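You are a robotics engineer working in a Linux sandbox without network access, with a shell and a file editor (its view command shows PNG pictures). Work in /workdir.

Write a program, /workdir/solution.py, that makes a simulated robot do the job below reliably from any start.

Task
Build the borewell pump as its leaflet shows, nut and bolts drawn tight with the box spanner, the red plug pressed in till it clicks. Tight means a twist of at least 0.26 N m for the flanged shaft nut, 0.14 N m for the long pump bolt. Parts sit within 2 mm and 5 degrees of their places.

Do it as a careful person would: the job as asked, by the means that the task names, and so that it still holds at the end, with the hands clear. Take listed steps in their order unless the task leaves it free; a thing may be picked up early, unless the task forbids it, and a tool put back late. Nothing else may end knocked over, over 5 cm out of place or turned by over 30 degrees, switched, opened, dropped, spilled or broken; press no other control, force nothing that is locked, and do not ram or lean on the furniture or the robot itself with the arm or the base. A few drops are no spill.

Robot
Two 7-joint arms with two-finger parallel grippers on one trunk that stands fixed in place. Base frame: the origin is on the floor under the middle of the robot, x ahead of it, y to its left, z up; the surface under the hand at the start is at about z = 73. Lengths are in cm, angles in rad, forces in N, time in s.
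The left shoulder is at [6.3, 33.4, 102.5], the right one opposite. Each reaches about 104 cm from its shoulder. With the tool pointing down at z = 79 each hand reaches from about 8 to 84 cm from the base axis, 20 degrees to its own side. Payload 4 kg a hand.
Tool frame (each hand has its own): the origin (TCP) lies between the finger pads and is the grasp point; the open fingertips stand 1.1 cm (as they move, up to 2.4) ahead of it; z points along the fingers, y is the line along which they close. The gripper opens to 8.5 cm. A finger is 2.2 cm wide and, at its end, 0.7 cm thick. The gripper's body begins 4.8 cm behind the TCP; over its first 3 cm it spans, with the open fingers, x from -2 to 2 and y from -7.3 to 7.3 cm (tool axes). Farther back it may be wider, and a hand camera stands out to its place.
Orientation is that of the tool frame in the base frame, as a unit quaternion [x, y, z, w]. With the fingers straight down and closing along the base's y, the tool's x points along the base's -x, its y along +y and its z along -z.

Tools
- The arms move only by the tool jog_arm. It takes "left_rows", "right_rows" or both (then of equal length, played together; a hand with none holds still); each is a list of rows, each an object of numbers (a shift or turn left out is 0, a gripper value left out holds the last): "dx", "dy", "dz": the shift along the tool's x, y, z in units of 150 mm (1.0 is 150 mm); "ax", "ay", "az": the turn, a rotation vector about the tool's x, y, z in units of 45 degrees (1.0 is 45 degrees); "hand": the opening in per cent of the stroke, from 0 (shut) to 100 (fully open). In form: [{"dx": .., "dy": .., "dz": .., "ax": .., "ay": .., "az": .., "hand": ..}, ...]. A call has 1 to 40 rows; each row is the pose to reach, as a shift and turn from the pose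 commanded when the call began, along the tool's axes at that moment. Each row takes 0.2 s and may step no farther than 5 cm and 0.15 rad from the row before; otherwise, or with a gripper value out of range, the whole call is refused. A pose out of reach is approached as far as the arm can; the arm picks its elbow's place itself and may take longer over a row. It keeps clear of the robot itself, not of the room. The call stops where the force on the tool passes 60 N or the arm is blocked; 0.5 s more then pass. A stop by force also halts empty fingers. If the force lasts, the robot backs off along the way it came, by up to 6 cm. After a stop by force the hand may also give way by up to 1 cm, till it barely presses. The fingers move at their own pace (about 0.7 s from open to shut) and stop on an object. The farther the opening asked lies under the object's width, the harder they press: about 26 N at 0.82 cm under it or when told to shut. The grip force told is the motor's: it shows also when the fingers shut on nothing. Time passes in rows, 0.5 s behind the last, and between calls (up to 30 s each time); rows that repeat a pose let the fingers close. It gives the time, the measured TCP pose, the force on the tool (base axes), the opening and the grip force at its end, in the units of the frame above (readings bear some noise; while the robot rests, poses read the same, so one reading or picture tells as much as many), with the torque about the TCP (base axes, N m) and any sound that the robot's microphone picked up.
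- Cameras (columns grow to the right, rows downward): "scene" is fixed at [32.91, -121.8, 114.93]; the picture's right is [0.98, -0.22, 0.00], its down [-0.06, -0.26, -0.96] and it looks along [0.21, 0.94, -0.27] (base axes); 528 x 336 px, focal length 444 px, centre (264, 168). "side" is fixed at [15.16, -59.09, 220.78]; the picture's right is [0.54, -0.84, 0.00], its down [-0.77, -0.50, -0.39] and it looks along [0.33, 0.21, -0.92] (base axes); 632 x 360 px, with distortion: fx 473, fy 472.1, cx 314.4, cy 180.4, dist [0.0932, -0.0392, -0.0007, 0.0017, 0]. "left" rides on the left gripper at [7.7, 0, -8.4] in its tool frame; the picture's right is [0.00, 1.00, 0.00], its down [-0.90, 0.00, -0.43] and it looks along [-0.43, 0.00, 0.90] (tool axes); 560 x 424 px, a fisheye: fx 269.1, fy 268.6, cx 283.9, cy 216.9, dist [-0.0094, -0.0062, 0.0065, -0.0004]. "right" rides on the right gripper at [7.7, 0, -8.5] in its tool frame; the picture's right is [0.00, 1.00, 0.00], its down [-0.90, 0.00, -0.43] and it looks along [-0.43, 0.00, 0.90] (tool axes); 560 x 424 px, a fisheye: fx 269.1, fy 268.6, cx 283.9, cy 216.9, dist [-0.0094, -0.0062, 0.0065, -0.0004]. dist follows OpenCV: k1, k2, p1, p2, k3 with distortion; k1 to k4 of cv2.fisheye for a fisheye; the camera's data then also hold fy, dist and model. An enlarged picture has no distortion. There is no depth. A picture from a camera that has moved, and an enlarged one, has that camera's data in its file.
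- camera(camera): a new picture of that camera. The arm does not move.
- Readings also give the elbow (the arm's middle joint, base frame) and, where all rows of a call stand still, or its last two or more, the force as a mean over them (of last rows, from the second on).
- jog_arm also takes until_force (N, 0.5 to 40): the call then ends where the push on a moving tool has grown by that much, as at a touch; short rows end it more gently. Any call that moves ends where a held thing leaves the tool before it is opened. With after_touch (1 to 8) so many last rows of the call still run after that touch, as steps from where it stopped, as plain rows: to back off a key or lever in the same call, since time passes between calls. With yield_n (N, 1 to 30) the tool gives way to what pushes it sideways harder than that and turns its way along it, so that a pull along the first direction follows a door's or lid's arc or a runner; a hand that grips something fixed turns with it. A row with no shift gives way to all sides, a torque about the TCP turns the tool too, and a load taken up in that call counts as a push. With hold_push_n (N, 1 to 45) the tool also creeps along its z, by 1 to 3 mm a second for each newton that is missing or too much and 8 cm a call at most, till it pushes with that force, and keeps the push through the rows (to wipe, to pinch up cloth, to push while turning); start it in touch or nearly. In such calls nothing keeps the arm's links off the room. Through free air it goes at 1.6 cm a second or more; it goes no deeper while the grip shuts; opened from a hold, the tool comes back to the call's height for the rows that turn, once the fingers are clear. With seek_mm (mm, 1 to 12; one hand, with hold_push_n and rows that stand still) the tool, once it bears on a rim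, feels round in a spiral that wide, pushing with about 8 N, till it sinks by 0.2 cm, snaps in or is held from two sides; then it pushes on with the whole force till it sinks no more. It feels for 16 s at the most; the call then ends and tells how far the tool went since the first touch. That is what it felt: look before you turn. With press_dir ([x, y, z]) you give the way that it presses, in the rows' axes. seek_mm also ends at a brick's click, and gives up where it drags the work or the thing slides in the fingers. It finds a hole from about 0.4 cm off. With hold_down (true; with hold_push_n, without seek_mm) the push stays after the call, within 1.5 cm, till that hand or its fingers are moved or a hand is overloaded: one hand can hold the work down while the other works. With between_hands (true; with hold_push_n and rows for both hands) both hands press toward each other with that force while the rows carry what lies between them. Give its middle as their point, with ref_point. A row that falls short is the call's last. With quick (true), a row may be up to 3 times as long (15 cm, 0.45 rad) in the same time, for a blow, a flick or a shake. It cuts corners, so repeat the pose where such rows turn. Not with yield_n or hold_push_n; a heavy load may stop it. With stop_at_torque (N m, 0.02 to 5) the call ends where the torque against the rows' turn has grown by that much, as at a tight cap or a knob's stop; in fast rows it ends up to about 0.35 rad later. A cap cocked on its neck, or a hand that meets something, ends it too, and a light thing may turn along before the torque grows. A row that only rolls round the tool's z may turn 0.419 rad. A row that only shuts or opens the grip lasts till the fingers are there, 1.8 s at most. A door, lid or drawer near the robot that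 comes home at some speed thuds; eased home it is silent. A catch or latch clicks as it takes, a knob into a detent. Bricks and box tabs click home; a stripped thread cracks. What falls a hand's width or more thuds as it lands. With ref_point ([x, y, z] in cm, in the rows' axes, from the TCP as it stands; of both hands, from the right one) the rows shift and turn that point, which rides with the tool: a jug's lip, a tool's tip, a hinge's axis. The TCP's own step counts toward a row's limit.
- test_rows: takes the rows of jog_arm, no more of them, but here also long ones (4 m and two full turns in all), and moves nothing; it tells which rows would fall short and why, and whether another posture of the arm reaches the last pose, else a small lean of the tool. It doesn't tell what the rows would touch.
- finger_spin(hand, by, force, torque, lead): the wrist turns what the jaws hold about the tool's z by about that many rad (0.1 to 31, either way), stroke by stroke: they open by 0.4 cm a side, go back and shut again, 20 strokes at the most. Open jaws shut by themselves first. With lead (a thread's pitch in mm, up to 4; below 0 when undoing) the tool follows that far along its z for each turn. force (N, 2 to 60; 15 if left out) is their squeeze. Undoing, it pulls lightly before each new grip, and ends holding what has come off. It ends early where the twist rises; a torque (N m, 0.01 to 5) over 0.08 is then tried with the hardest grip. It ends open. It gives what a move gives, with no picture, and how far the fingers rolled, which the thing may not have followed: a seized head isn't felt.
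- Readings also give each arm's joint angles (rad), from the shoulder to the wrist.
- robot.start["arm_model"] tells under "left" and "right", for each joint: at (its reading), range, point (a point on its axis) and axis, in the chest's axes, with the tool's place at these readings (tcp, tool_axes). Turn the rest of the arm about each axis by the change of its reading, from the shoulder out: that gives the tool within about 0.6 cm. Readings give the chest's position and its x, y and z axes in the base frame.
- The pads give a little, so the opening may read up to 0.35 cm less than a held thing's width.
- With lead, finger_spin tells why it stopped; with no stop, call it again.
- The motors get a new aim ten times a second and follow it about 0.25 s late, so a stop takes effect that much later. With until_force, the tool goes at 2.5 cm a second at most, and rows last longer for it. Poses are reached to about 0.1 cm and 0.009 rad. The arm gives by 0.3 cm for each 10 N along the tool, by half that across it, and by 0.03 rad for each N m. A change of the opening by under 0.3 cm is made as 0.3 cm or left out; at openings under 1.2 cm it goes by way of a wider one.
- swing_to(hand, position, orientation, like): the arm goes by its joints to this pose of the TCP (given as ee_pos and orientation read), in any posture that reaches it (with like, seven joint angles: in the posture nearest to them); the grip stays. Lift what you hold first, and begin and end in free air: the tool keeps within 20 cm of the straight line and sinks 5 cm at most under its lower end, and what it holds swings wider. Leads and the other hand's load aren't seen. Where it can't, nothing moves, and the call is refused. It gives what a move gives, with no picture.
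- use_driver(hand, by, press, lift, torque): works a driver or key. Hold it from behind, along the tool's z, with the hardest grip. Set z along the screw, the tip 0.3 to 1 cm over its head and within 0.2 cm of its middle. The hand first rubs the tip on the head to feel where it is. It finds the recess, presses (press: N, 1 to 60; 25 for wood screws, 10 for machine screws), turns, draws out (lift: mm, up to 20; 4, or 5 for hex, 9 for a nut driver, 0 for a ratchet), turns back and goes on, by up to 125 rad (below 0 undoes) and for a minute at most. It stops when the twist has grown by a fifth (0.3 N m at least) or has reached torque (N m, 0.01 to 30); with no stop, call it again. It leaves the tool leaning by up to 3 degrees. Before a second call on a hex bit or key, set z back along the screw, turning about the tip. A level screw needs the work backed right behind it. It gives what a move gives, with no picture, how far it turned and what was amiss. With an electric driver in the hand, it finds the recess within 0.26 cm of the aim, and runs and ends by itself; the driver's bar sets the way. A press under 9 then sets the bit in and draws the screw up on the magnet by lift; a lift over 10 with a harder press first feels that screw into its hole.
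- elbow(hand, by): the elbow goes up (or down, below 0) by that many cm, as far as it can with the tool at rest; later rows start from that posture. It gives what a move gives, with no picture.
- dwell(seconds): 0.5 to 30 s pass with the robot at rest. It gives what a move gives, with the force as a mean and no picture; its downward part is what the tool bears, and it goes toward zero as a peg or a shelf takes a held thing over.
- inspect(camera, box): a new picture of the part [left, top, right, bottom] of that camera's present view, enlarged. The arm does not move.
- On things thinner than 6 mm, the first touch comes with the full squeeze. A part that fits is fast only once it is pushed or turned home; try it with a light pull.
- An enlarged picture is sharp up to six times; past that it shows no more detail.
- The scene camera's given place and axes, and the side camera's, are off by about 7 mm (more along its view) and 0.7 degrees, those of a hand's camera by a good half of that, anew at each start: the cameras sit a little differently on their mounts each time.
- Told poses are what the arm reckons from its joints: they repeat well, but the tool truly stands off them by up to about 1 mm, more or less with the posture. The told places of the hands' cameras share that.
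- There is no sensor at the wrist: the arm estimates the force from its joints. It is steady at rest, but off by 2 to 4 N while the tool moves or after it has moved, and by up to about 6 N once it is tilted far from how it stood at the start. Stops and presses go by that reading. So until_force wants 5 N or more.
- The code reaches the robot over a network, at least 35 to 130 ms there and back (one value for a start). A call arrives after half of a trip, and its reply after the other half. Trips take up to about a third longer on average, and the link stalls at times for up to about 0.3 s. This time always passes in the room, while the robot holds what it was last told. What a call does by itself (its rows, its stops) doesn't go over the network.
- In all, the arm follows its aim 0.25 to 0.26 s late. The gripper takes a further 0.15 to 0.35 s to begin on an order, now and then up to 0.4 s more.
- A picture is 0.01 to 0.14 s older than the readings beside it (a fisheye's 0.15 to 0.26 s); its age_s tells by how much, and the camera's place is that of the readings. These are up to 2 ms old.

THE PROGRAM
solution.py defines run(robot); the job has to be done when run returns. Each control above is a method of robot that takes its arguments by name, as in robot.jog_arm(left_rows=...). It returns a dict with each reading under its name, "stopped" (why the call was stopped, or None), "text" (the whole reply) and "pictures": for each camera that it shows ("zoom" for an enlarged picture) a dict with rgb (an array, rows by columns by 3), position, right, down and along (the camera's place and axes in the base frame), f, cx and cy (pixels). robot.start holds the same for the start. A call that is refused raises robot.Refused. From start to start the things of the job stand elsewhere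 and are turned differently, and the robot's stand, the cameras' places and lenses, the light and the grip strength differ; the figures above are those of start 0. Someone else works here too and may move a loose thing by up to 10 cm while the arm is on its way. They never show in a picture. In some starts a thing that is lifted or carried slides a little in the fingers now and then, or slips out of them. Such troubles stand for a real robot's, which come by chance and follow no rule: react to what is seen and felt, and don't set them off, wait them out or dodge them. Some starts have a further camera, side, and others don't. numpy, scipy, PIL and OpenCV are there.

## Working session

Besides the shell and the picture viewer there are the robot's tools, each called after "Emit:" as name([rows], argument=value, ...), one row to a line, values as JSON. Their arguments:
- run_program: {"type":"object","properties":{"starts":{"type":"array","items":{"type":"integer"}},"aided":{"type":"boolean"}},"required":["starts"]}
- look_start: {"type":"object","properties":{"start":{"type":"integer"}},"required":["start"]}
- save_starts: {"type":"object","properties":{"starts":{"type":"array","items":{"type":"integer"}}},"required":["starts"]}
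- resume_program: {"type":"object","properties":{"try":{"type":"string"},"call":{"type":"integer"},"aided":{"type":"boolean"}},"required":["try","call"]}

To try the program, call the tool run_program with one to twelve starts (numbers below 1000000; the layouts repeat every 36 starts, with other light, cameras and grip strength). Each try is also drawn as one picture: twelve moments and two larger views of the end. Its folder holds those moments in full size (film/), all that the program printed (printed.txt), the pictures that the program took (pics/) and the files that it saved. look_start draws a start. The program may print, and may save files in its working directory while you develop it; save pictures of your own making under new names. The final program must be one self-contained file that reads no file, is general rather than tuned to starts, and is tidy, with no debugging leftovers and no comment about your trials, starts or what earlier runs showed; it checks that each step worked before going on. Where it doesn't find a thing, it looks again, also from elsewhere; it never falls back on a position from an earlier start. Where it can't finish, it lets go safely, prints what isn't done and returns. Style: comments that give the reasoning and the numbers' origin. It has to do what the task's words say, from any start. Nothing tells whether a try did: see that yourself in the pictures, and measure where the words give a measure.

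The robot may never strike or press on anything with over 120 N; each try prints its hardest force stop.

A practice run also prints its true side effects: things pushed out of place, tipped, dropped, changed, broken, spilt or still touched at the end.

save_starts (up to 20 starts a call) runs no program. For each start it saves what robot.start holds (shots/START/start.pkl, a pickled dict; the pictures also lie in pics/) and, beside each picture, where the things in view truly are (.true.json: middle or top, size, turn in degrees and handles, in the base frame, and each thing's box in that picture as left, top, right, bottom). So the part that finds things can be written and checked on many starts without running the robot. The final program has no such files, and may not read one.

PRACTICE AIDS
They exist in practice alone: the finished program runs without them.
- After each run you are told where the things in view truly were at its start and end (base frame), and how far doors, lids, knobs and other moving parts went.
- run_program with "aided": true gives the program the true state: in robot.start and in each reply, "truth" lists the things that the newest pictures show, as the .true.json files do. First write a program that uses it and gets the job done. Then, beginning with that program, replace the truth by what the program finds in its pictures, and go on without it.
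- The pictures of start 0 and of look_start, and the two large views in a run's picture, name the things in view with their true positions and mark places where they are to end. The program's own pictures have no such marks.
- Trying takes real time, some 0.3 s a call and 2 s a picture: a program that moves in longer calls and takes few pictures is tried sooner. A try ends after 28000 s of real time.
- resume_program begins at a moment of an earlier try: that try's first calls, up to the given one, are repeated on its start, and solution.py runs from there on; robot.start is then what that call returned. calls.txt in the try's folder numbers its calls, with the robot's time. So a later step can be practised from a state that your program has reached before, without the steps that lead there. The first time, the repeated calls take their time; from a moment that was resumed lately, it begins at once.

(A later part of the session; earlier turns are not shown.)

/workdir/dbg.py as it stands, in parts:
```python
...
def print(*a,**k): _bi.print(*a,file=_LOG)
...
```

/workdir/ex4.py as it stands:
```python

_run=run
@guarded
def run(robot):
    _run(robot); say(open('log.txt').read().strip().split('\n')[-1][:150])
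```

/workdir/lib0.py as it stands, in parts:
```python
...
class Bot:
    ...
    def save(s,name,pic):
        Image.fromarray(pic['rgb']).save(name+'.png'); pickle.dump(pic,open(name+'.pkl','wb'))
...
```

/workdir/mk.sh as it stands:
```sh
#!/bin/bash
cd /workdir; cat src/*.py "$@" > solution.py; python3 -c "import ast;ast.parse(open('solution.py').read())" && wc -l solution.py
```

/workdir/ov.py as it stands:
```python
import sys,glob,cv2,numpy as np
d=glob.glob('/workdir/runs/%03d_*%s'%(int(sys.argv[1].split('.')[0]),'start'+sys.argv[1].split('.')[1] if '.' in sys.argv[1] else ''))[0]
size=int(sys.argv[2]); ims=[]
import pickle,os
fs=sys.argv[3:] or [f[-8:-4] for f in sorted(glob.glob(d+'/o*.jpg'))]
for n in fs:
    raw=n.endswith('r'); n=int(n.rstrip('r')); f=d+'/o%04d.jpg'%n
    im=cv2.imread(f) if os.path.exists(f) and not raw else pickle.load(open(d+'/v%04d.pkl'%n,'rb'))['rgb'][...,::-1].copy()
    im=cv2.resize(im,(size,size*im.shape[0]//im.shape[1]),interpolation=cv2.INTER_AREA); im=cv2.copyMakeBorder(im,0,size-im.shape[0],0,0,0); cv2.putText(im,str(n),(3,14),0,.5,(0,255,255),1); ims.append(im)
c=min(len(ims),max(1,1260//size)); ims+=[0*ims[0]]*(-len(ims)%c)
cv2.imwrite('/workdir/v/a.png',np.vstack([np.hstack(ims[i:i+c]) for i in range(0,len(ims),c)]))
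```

```bash
cd /workdir; awk '{print $1,$2,$4}' runs/076_start29/calls.txt | sed -n '801,875p' | tr '\n' ';'; python3 - <<'E'
from PIL import Image, ImageDraw
ns=[851,859,861,869,871,879,882,894,902,904,908,910,914,916,986,988]
W=320
im=Image.new('RGB',(W*4,W*4))
for i,n in enumerate(ns):
    p=Image.open(f'runs/076_start29/pics/{n}_zoom.png').convert('RGB').resize((W,W)); ImageDraw.Draw(p).text((3,3),str(n),fill='yellow'); im.paste(p,(i%4*W,i//4*W))
im.save('v/a.png')
E
```

```text
801 2043.3 jog_arm;802 2044.9 jog_arm;803 2045.1 test_rows;804 2049.6 jog_arm;805 2050.7 dwell;806 2050.9 inspect;807 2052.0 dwell;808 2052.2 inspect;809 2054.4 jog_arm;810 2063.0 jog_arm;811 2067.3 jog_arm;812 2068.5 jog_arm;813 2069.8 jog_arm;814 2072.2 jog_arm;815 2073.4 dwell;816 2073.5 inspect;817 2075.8 jog_arm;818 2076.9 dwell;819 2077.1 inspect;820 2079.7 jog_arm;821 2142.6 finger_spin;822 2143.5 jog_arm;823 2213.9 finger_spin;824 2214.8 jog_arm;825 2255.0 finger_spin;826 2255.3 test_rows;827 2262.7 jog_arm;828 2263.9 dwell;829 2264.1 inspect;830 2265.4 test_rows;831 2267.0 jog_arm;832 2270.1 jog_arm;833 2271.3 jog_arm;834 2271.5 test_rows;835 2277.5 jog_arm;836 2278.7 dwell;837 2278.8 inspect;838 2280.0 dwell;839 2280.2 inspect;840 2280.9 test_rows;841 2282.6 jog_arm;842 2283.8 dwell;843 2283.9 inspect;844 2285.1 dwell;845 2285.3 inspect;846 2286.1 test_rows;847 2288.0 jog_arm;848 2289.1 dwell;849 2289.2 inspect;850 2290.4 dwell;851 2290.6 inspect;852 2291.4 test_rows;853 2293.0 jog_arm;854 2294.2 dwell;855 2294.3 inspect;856 2295.5 dwell;857 2295.6 inspect;858 2296.4 test_rows;859 2298.0 jog_arm;860 2299.2 dwell;861 2299.4 inspect;862 2300.5 dwell;863 2300.7 inspect;864 2301.5 test_rows;865 2303.4 jog_arm;866 2304.5 dwell;867 2304.7 inspect;868 2305.8 dwell;869 2306.0 inspect;870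 2306.8 test_rows;871 2308.4 jog_arm;872 2309.6 dwell;873 2309.7 inspect;874 2310.9 dwell;875 2311.0 inspect;
```

View /workdir/v/a.png

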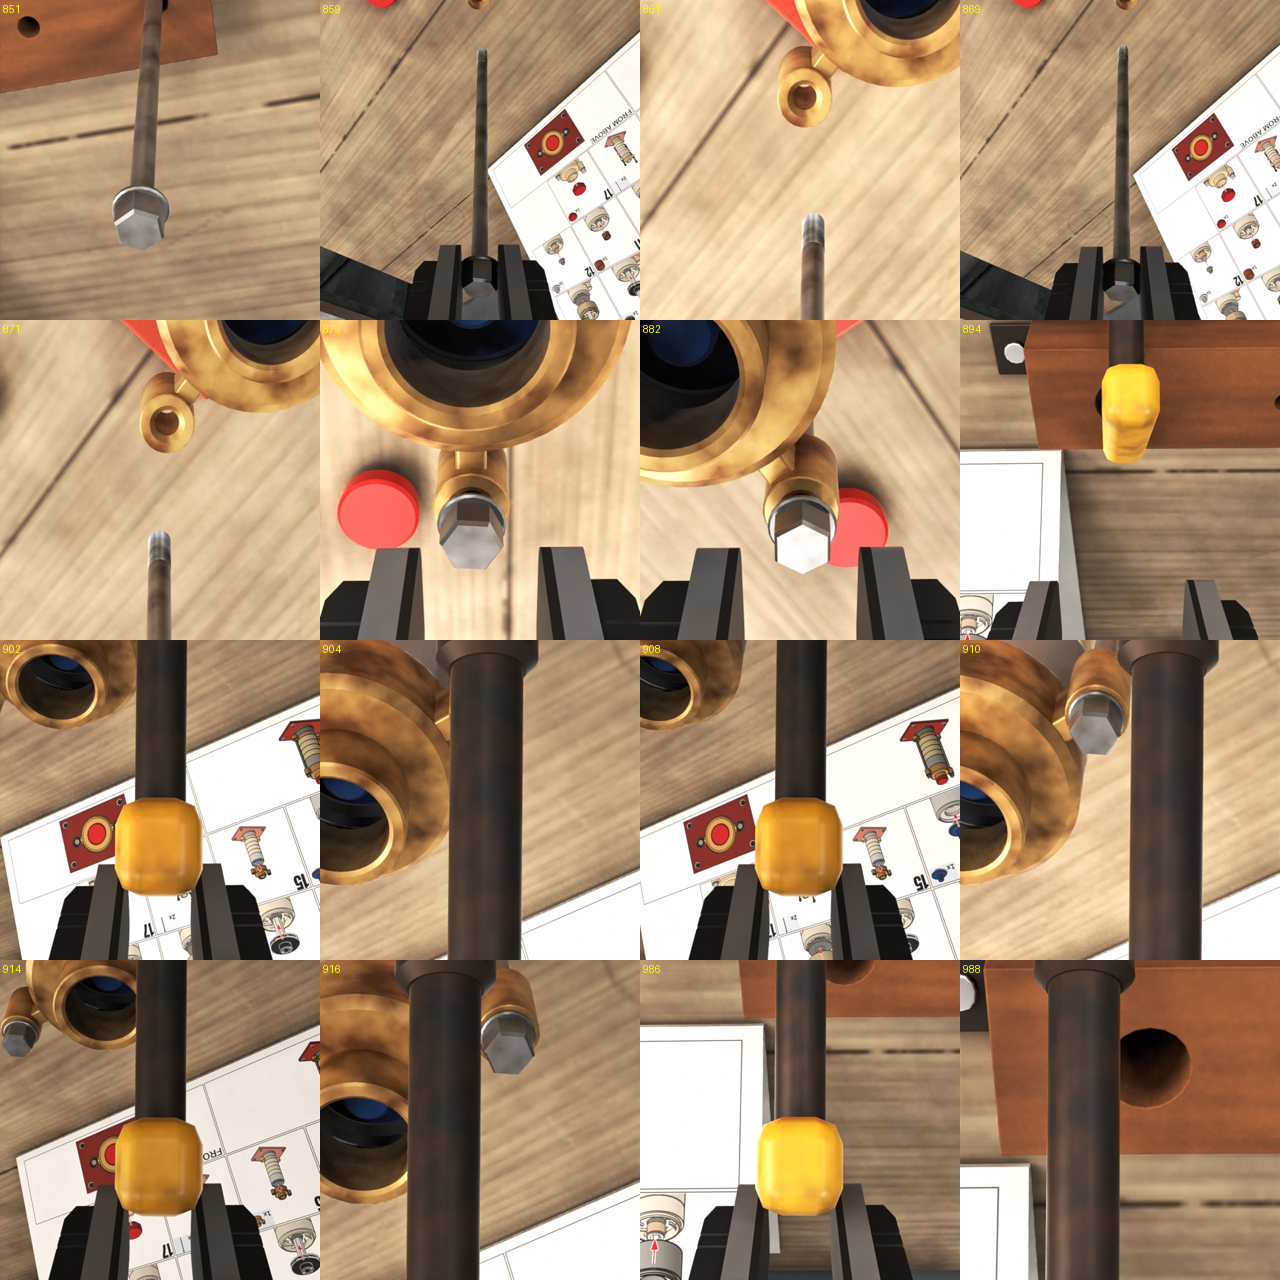

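```bash
cd /workdir; grep -n finger_spin runs/076_start29/calls.txt | head -3; ls runs/076_start29/pics | grep png | awk -F_ '$1>=380 && $1<=720' | tr '\n' ' '
```

```text
598:598 1386.6 s finger_spin
600:600 1446.8 s finger_spin
602:602 1497.7 s finger_spin
384_zoom.png 388_zoom.png 393_right.png 397_right.png 401_right.png 405_right.png 409_right.png 413_right.png 418_right.png 422_zoom.png 426_zoom.png 430_zoom.png 435_right.png 439_right.png 443_right.png 447_right.png 451_right.png 455_right.png 459_right.png 464_zoom.png 468_zoom.png 472_zoom.png 486_zoom.png 490_zoom.png 494_zoom.png 502_zoom.png 510_zoom.png 515_zoom.png 519_zoom.png 523_zoom.png 531_zoom.png 538_zoom.png 543_zoom.png 553_zoom.png 557_zoom.png 561_zoom.png 565_right.png 569_right.png 574_right.png 578_right.png 582_right.png 586_right.png 590_right.png 594_zoom.png 606_zoom.png 610_zoom.png 618_zoom.png 631_zoom.png 635_zoom.png 639_zoom.png 643_zoom.png 651_zoom.png 670_zoom.png 678_zoom.png 680_zoom.png 684_zoom.png 686_zoom.png 703_zoom.png 705_zoom.png 
```

View /workdir/runs/076_start29/film/10_1866s.png

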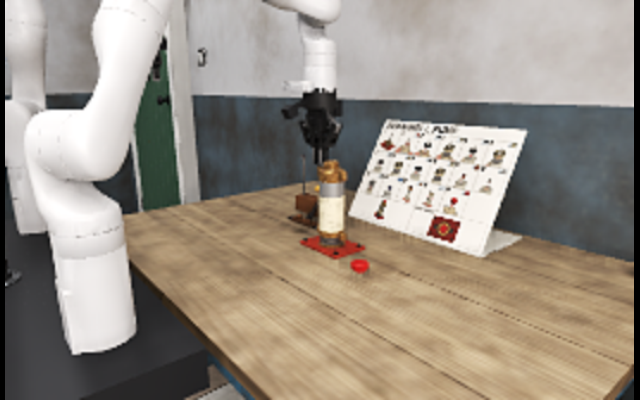

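```bash
cd /workdir; awk '{print $1,$2,$4}' runs/076_start29/calls.txt | sed -n '603,690p' | tr '\n' ';'; python3 - <<'E'
from PIL import Image, ImageDraw
ns=[670,678,680,703,705,728,730,811,894]
W=400
im=Image.new('RGB',(W*3,W*3))
for i,n in enumerate(ns):
    p=Image.open(f'runs/076_start29/pics/{n}_zoom.png').convert('RGB').resize((W,W)); ImageDraw.Draw(p).text((3,3),str(n),fill='yellow'); im.paste(p,(i%3*W,i//3*W))
im.save('v/a.png')
E
```

```text
603 1498.0 test_rows;604 1503.5 jog_arm;605 1507.0 swing_to;606 1510.1 swing_to;607 1513.2 swing_to;608 1516.4 swing_to;609 1516.5 test_rows;610 1525.2 jog_arm;611 1526.4 dwell;612 1526.5 inspect;613 1528.2 test_rows;614 1530.1 jog_arm;615 1533.1 jog_arm;616 1534.4 jog_arm;617 1534.6 test_rows;618 1539.6 jog_arm;619 1540.8 dwell;620 1540.9 inspect;621 1542.1 dwell;622 1542.2 inspect;623 1543.3 test_rows;624 1546.0 jog_arm;625 1547.2 dwell;626 1547.3 inspect;627 1548.5 dwell;628 1548.7 inspect;629 1550.7 jog_arm;630 1551.8 jog_arm;631 1556.7 jog_arm;632 1557.5 jog_arm;633 1558.3 jog_arm;634 1559.2 jog_arm;635 1560.0 jog_arm;636 1561.0 jog_arm;637 1561.9 jog_arm;638 1562.7 jog_arm;639 1563.8 jog_arm;640 1565.4 jog_arm;641 1567.1 jog_arm;642 1567.2 test_rows;643 1572.3 jog_arm;644 1573.4 dwell;645 1573.6 inspect;646 1574.8 dwell;647 1574.9 inspect;648 1576.5 jog_arm;649 1578.0 jog_arm;650 1583.0 jog_arm;651 1583.9 jog_arm;652 1585.5 jog_arm;653 1586.5 jog_arm;654 1587.4 jog_arm;655 1589.5 jog_arm;656 1590.5 jog_arm;657 1591.4 jog_arm;658 1593.5 jog_arm;659 1594.5 jog_arm;660 1595.4 jog_arm;661 1597.3 jog_arm;662 1598.3 jog_arm;663 1599.2 jog_arm;664 1601.2 jog_arm;665 1602.2 jog_arm;666 1602.4 test_rows;667 1604.6 jog_arm;668 1605.8 dwell;669 1605.9 inspect;670 1607.1 dwell;671 1607.3 inspect;672 1610.1 jog_arm;673 1615.0 jog_arm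;674 1615.9 jog_arm;675 1617.8 jog_arm;676 1618.9 jog_arm;677 1619.9 jog_arm;678 1621.8 jog_arm;679 1622.8 jog_arm;680 1623.7 jog_arm;681 1625.7 jog_arm;682 1626.8 jog_arm;683 1627.6 jog_arm;684 1629.7 jog_arm;685 1630.7 jog_arm;686 1631.6 jog_arm;687 1634.4 jog_arm;688 1635.6 jog_arm;689 1636.1 test_rows;690 1644.0 jog_arm;
```

View /workdir/v/a.png

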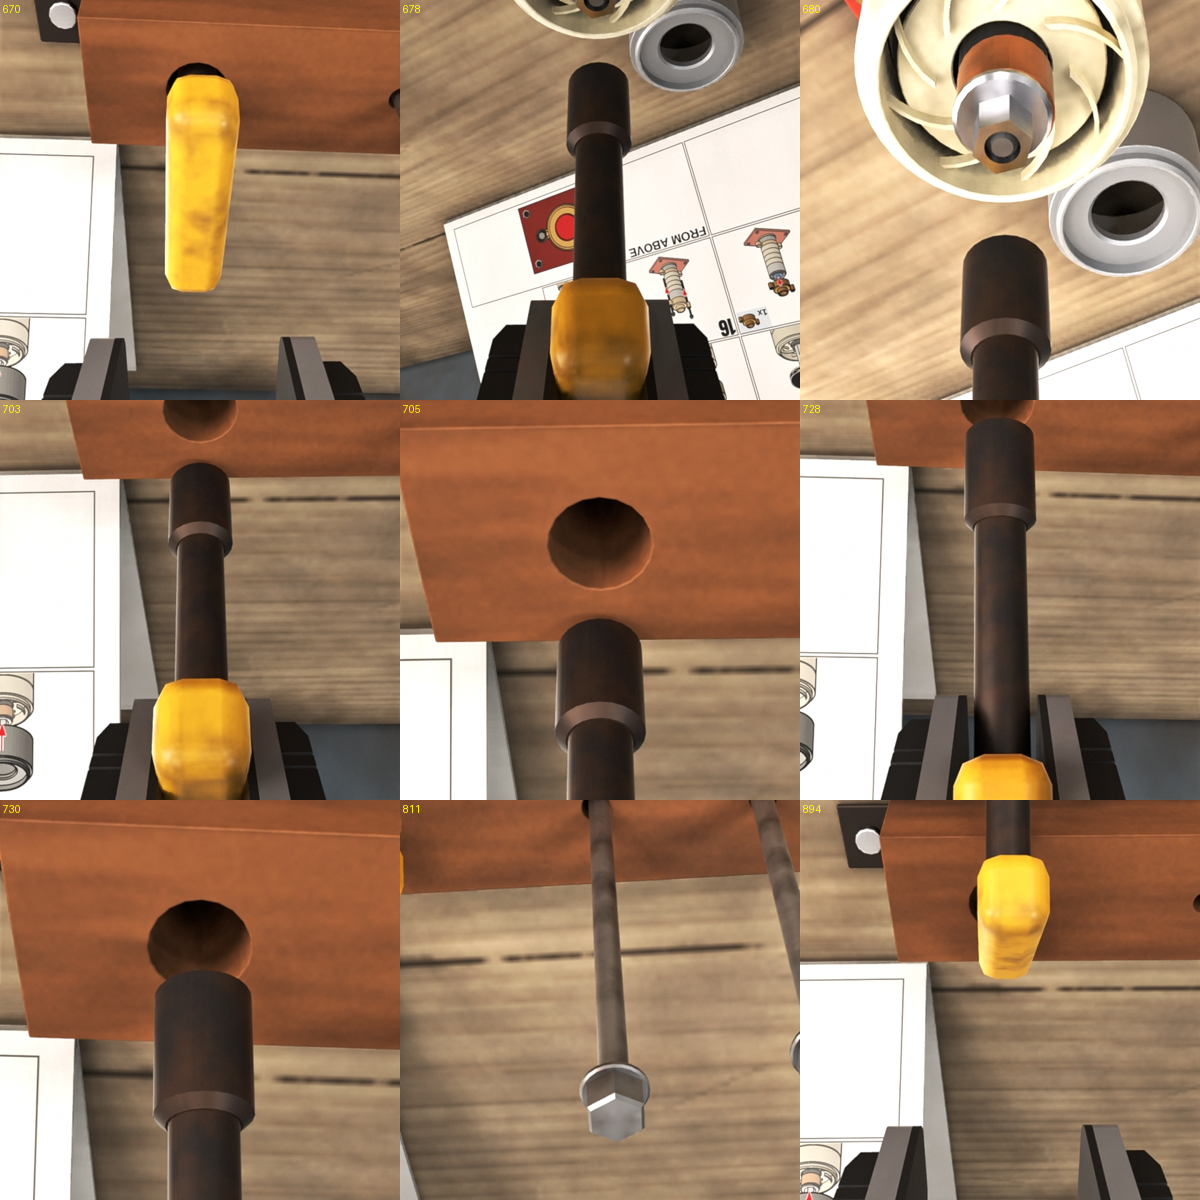

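```bash
cd /workdir; ./mk.sh dbg.py ex4.py
```

```text
2369 solution.py
```

Emit:
run_program(starts=[29,65])

```text
start 29: the program ran to its end; ended at 2059 s after 831 calls; force stops 0; side effects: bw spanner is still touched; picture: runs/077_start29/film.png
truly, at the start (base frame, cm): fibre thrust washer middle [63.7, -3.8, 74.7], turned -90.0 degrees; black stage impeller middle [33.8, -32.4, 74.0], turned -145.0 degrees; cream diffuser bowl middle [39.8, -19.3, 74.2], turned -14.0 degrees; black stage impeller middle [71.5, -15.9, 74.0], turned 149.0 degrees; cream diffuser bowl middle [59.3, -64.9, 74.2], turned 70.0 degrees; black stage impeller middle [62.5, 10.5, 74.0], turned -158.0 degrees; cream diffuser bowl middle [48.3, -30.5, 74.2], turned 30.0 degrees; black stage impeller middle [39.9, -3.7, 74.0], turned -54.0 degrees; cream diffuser bowl middle [37.4, -65.5, 74.2], turned -23.0 degrees; bronze shaft sleeve middle [51.4, 16.0, 73.6], turned 117.0 degrees; grey valve body middle [69.0, -26.4, 74.9], turned -14.0 degrees; blue valve poppet middle [32.0, -16.7, 74.3], turned 121.0 degrees; brass discharge head middle [61.9, -49.3, 75.1], turned -69.0 degrees; flanged shaft nut middle [63.7, -8.5, 74.7], turned -90.0 degrees; long pump bolt middle [71.8, 4.5, 81.7], turned -90.0 degrees; long pump bolt middle [72.2, 0.4, 81.7], turned -90.0 degrees
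truly, at the end (base frame, cm): fibre thrust washer middle [57.5, -25.0, 77.4], turned -79.0 degrees; black stage impeller middle [57.5, -25.0, 78.6], turned -150.0 degrees; cream diffuser bowl middle [57.5, -25.0, 78.8], turned -60.0 degrees; black stage impeller middle [57.5, -25.0, 82.6], turned 149.0 degrees; cream diffuser bowl middle [57.5, -24.9, 84.8], turned 107.0 degrees; black stage impeller middle [57.5, -25.0, 84.6], turned -153.0 degrees; cream diffuser bowl middle [57.5, -25.0, 80.8], turned 75.0 degrees; black stage impeller middle [57.5, -25.0, 80.6], turned -92.0 degrees; cream diffuser bowl middle [57.5, -25.0, 82.8], turned 32.0 degrees; bronze shaft sleeve middle [57.6, -25.0, 86.2], turned 72.0 degrees; grey valve body middle [57.5, -24.9, 87.5], turned -11.0 degrees; blue valve poppet middle [57.4, -24.9, 89.6], turned 97.0 degrees; brass discharge head middle [57.5, -25.0, 91.1], turned -90.0 degrees; flanged shaft nut middle [57.5, -25.0, 87.3], turned -116.0 degrees; long pump bolt middle [57.5, -29.0, 84.2], turned -98.0 degrees; long pump bolt middle [57.5, -21.0, 84.2], turned -152.0 degrees
While the hand was being taken clear: the spanner does not show in the fingers.

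start 65: the program ran to its end; ended at 1762 s after 679 calls; force stops 0; side effects: none; picture: runs/077_start65/film.png
truly, at the start (base frame, cm): fibre thrust washer middle [63.7, -3.8, 74.7], turned -90.0 degrees; black stage impeller middle [33.8, -32.4, 74.0], turned -145.0 degrees; cream diffuser bowl middle [39.8, -19.3, 74.2], turned -14.0 degrees; black stage impeller middle [71.5, -15.9, 74.0], turned 149.0 degrees; cream diffuser bowl middle [59.3, -64.9, 74.2], turned 70.0 degrees; black stage impeller middle [62.5, 10.5, 74.0], turned -158.0 degrees; cream diffuser bowl middle [48.3, -30.5, 74.2], turned 30.0 degrees; black stage impeller middle [39.9, -3.7, 74.0], turned -54.0 degrees; cream diffuser bowl middle [37.4, -65.5, 74.2], turned -23.0 degrees; bronze shaft sleeve middle [51.4, 16.0, 73.6], turned 117.0 degrees; grey valve body middle [69.0, -26.4, 74.9], turned -14.0 degrees; blue valve poppet middle [32.0, -16.7, 74.3], turned 121.0 degrees; brass discharge head middle [61.9, -49.3, 75.1], turned -69.0 degrees; flanged shaft nut middle [63.7, -8.5, 74.7], turned -90.0 degrees; long pump bolt middle [71.8, 4.5, 81.7], turned -90.0 degrees; long pump bolt middle [72.2, 0.4, 81.7], turned -90.0 degrees
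truly, at the end (base frame, cm): fibre thrust washer middle [57.5, -25.0, 77.4], turned -80.0 degrees; black stage impeller middle [57.5, -25.0, 78.6], turned -150.0 degrees; cream diffuser bowl middle [57.5, -24.9, 78.8], turned -50.0 degrees; black stage impeller middle [57.5, -25.0, 82.6], turned 87.0 degrees; cream diffuser bowl middle [57.5, -25.0, 84.8], turned 111.0 degrees; black stage impeller middle [57.5, -25.0, 84.6], turned -154.0 degrees; cream diffuser bowl middle [57.5, -24.9, 80.8], turned 55.0 degrees; black stage impeller middle [57.5, -25.0, 80.6], turned -91.0 degrees; cream diffuser bowl middle [57.5, -24.9, 82.8], turned 32.0 degrees; bronze shaft sleeve middle [57.5, -25.0, 86.2], turned 72.0 degrees; grey valve body middle [57.5, -24.9, 87.5], turned -18.0 degrees; blue valve poppet middle [57.5, -24.9, 89.6], turned 85.0 degrees; brass discharge head middle [57.5, -25.0, 91.1], turned -90.0 degrees; flanged shaft nut middle [57.5, -25.0, 87.3], turned -131.0 degrees; long pump bolt middle [57.5, -29.0, 84.2], turned 175.0 degrees; long pump bolt middle [57.5, -21.0, 84.2], turned 128.0 degrees
The pump is built.
```

```bash
cd /workdir; grep "^==" runs/077_start29/log.txt | tr '\n' ';' | cut -c1-900; echo; awk '/^==.*tighten the nut/{p=1} /^==.*valve body/{p=0} p' runs/077_start29/log.txt | cut -c1-250
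```

```text
== raise the arms at call 4 t 17;== look round at call 73 t 128;== thrust washer at call 97 t 210;== impeller 1 at call 117 t 247;== bowl 1 at call 144 t 305;== impeller 2 at call 214 t 444;== bowl 2 at call 249 t 519;== impeller 3 at call 269 t 555;== bowl 3 at call 336 t 708;== impeller 4 at call 356 t 748;== bowl 4 at call 444 t 932;== sleeve at call 464 t 971;== shaft nut at call 491 t 1197;== tighten the nut at call 554 t 1293;== spanner back after the nut at call 601 t 1361;== valve body at call 620 t 1397;== poppet at call 639 t 1433;== discharge head at call 658 t 1472;== first bolt at call 689 t 1702;== second bolt at call 727 t 1954;

== tighten the nut at call 554 t 1293
  #558 held SPANNER 0.70 d [ 0.19 -0.12 -0.19 -0.92  1.02  1.63] sd [0.03 0.   0.04 0.13 0.34 4.86]
  #560 sight HOLE 0.82 d [-0.01 -0.1   0.06  0.    0.    0.  ] sd [0.03 0.01 0.04 0.   0.   0.  ]
   OFF [ 0.15  -0.049  0.608 -0.007 -0.009  0.002] [ 0.211  0.881 -0.548  1.381  1.126  0.733  1.845] ['time_s: 1309.4', 'left_ee_pos: [42.23, 42.47, 112.42]'] ['chest position: [-0.01, 0.01, 102.49]', 'chest axes: [[1.0, 0.0, 0.0002], [0.0, 1.0, 0.0
  #565 t1312 jog_arm {'until_force': 10} | stopped in row 6 (right hand): the force on the tool changed by as much as was asked; the commanded pose now lies on the row's line, as far along as the tool got F [0.6, -0.5, 2.8] T [0.04, 0.05, 0.24] w 1.6
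   short 3.55 [ 0.6 -0.5  2.8]
  #568 t1316 jog_arm {'until_force': 10} | stopped in row 7 (right hand): the force on the tool changed by as much as was asked; the commanded pose now lies on the row's line, as far along as the tool got F [-0.4, -1.0, 0.8] T [0.2, -0.07, 0.2] w 1.6
   short 3.49 [-0.4 -1.   0.8]
  #571 t1320 jog_arm {'until_force': 10} | stopped in row 6 (right hand): the force on the tool changed by as much as was asked; the commanded pose now lies on the row's line, as far along as the tool got F [-0.3, -1.1, 2.0] T [0.13, -0.16, 0.26] w 1
   short 3.44 [-0.3 -1.1  2. ]
  #574 t1323 jog_arm {'until_force': 10} | stopped in row 5 (right hand): the force on the tool changed by as much as was asked; the commanded pose now lies on the row's line, as far along as the tool got F [0.1, -0.5, 1.3] T [0.12, 0.17, 0.17] w 1.6
   short 3.41 [ 0.1 -0.5  1.3]
  #577 t1327 jog_arm {'until_force': 10} | stopped in row 7 (right hand): the force on the tool changed by as much as was asked; the commanded pose now lies on the row's line, as far along as the tool got F [-1.0, -1.7, 1.1] T [0.18, -0.04, 0.14] w 1
   short 3.29 [-1.  -1.7  1.1]
  #582 held SPANNER 0.47 d [-2.11  0.16  0.5   1.32 13.49  0.7 ] sd [0.03 0.01 0.04 0.36 0.47 1.47]
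  #584 sight HOLE 0.72 d [-0.01 -0.11  0.03  0.    0.    0.  ] sd [0.03 0.01 0.05 0.   0.   0.  ]
  #588 t1343 jog_arm {'until_force': 10} | stopped in row 6 (right hand): the force on the tool changed by as much as was asked; the commanded pose now lies on the row's line, as far along as the tool got F [-0.1, -3.0, 0.4] T [0.38, -0.1, 0.29] w 1.
   short 3.37 [-0.1 -3.   0.4]
  #591 t1347 jog_arm {'until_force': 10} | stopped in row 6 (right hand): the force on the tool changed by as much as was asked; the commanded pose now lies on the row's line, as far along as the tool got F [0.3, -1.1, 1.7] T [0.38, -0.04, 0.34] w 1.
   short 3.35 [ 0.3 -1.1  1.7]
  #594 t1351 jog_arm {'until_force': 10} | stopped in row 7 (right hand): the force on the tool changed by as much as was asked; the commanded pose now lies on the row's line, as far along as the tool got F [1.3, -1.6, 3.3] T [0.29, 0.34, 0.4] w 1.6
   short 3.20 [ 1.3 -1.6  3.3]
  #597 t1355 jog_arm {'until_force': 10} | stopped in row 7 (right hand): the force on the tool changed by as much as was asked; the commanded pose now lies on the row's line, as far along as the tool got F [-0.5, -1.1, 1.2] T [0.23, 0.06, 0.46] w 1.
   short 3.01 [-0.5 -1.1  1.2]
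   short 0.06 [-1.4 -2.   0.7]
== spanner back after the nut at call 601 t 1361
   plan valve body cost 0.4 lean 30 turn 60
  #605 examine VALVE 0.67 d [ 0.09  0.02 -0.09  0.    0.    0.  ] sd [0.   0.   0.01 0.   0.   0.  ]
   plan valve body cost 0.4 lean 30 turn 60
  #613 held VALVE 0.70 d [-0.04 -0.07 -0.06 -0.9  -0.3   0.3 ] sd [0.03 0.03 0.01 0.51 0.54 0.  ]
  #613 sight pump 0.46 d [ 0.   -0.03  0.03  0.    0.    0.  ] sd [0.   0.01 0.03 0.   0.   0.  ]
   short 0.02 [-2.1 -1.2 -0.2]
  #620 check pump 0.51 d [-0.03 -0.03  0.06  0.    0.    0.  ] sd [0.   0.01 0.02 0.   0.   0.  ]
  #620 check VALVE 0.60 d [ 0.02  0.1  -0.05 -0.19  0.14 -0.  ] sd [0.01 0.02 0.02 0.15 0.16 0.  ]
```

```bash
cd /workdir; python3 ov.py 77.29 620 558 560 582 584; grep -h -A3 "sight HOLE" runs/07[025]_*/log.txt | grep -E "short" | awk '{print $2}' | python3 -c "
import sys,numpy as np
a=np.array([float(x) for x in sys.stdin]); print(len(a), np.histogram(a,[-1,0.3,1,2,2.5,3,3.2,4])[0])"; grep -h -B1 "sight HOLE" runs/07[025]_*/log.txt | grep "held SPANNER" | awk '{gsub(/[\[\]]/," "); print $4,$6,$7,$8,$9,$10}' | python3 -c "
import sys,numpy as np
a=np.loadtxt(sys.stdin); print(a.mean(0).round(2),a.std(0).round(2),a.min(0),a.max(0))"
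```

```text
100 [68  0  0  1 29  0  1]
[ 0.73  0.01 -0.02  0.   -0.1   0.01] [0.04 0.11 0.06 0.07 0.42 1.09] [ 0.62 -0.43 -0.2  -0.19 -1.52 -3.33] [0.8  0.45 0.11 0.18 0.69 6.94]
```

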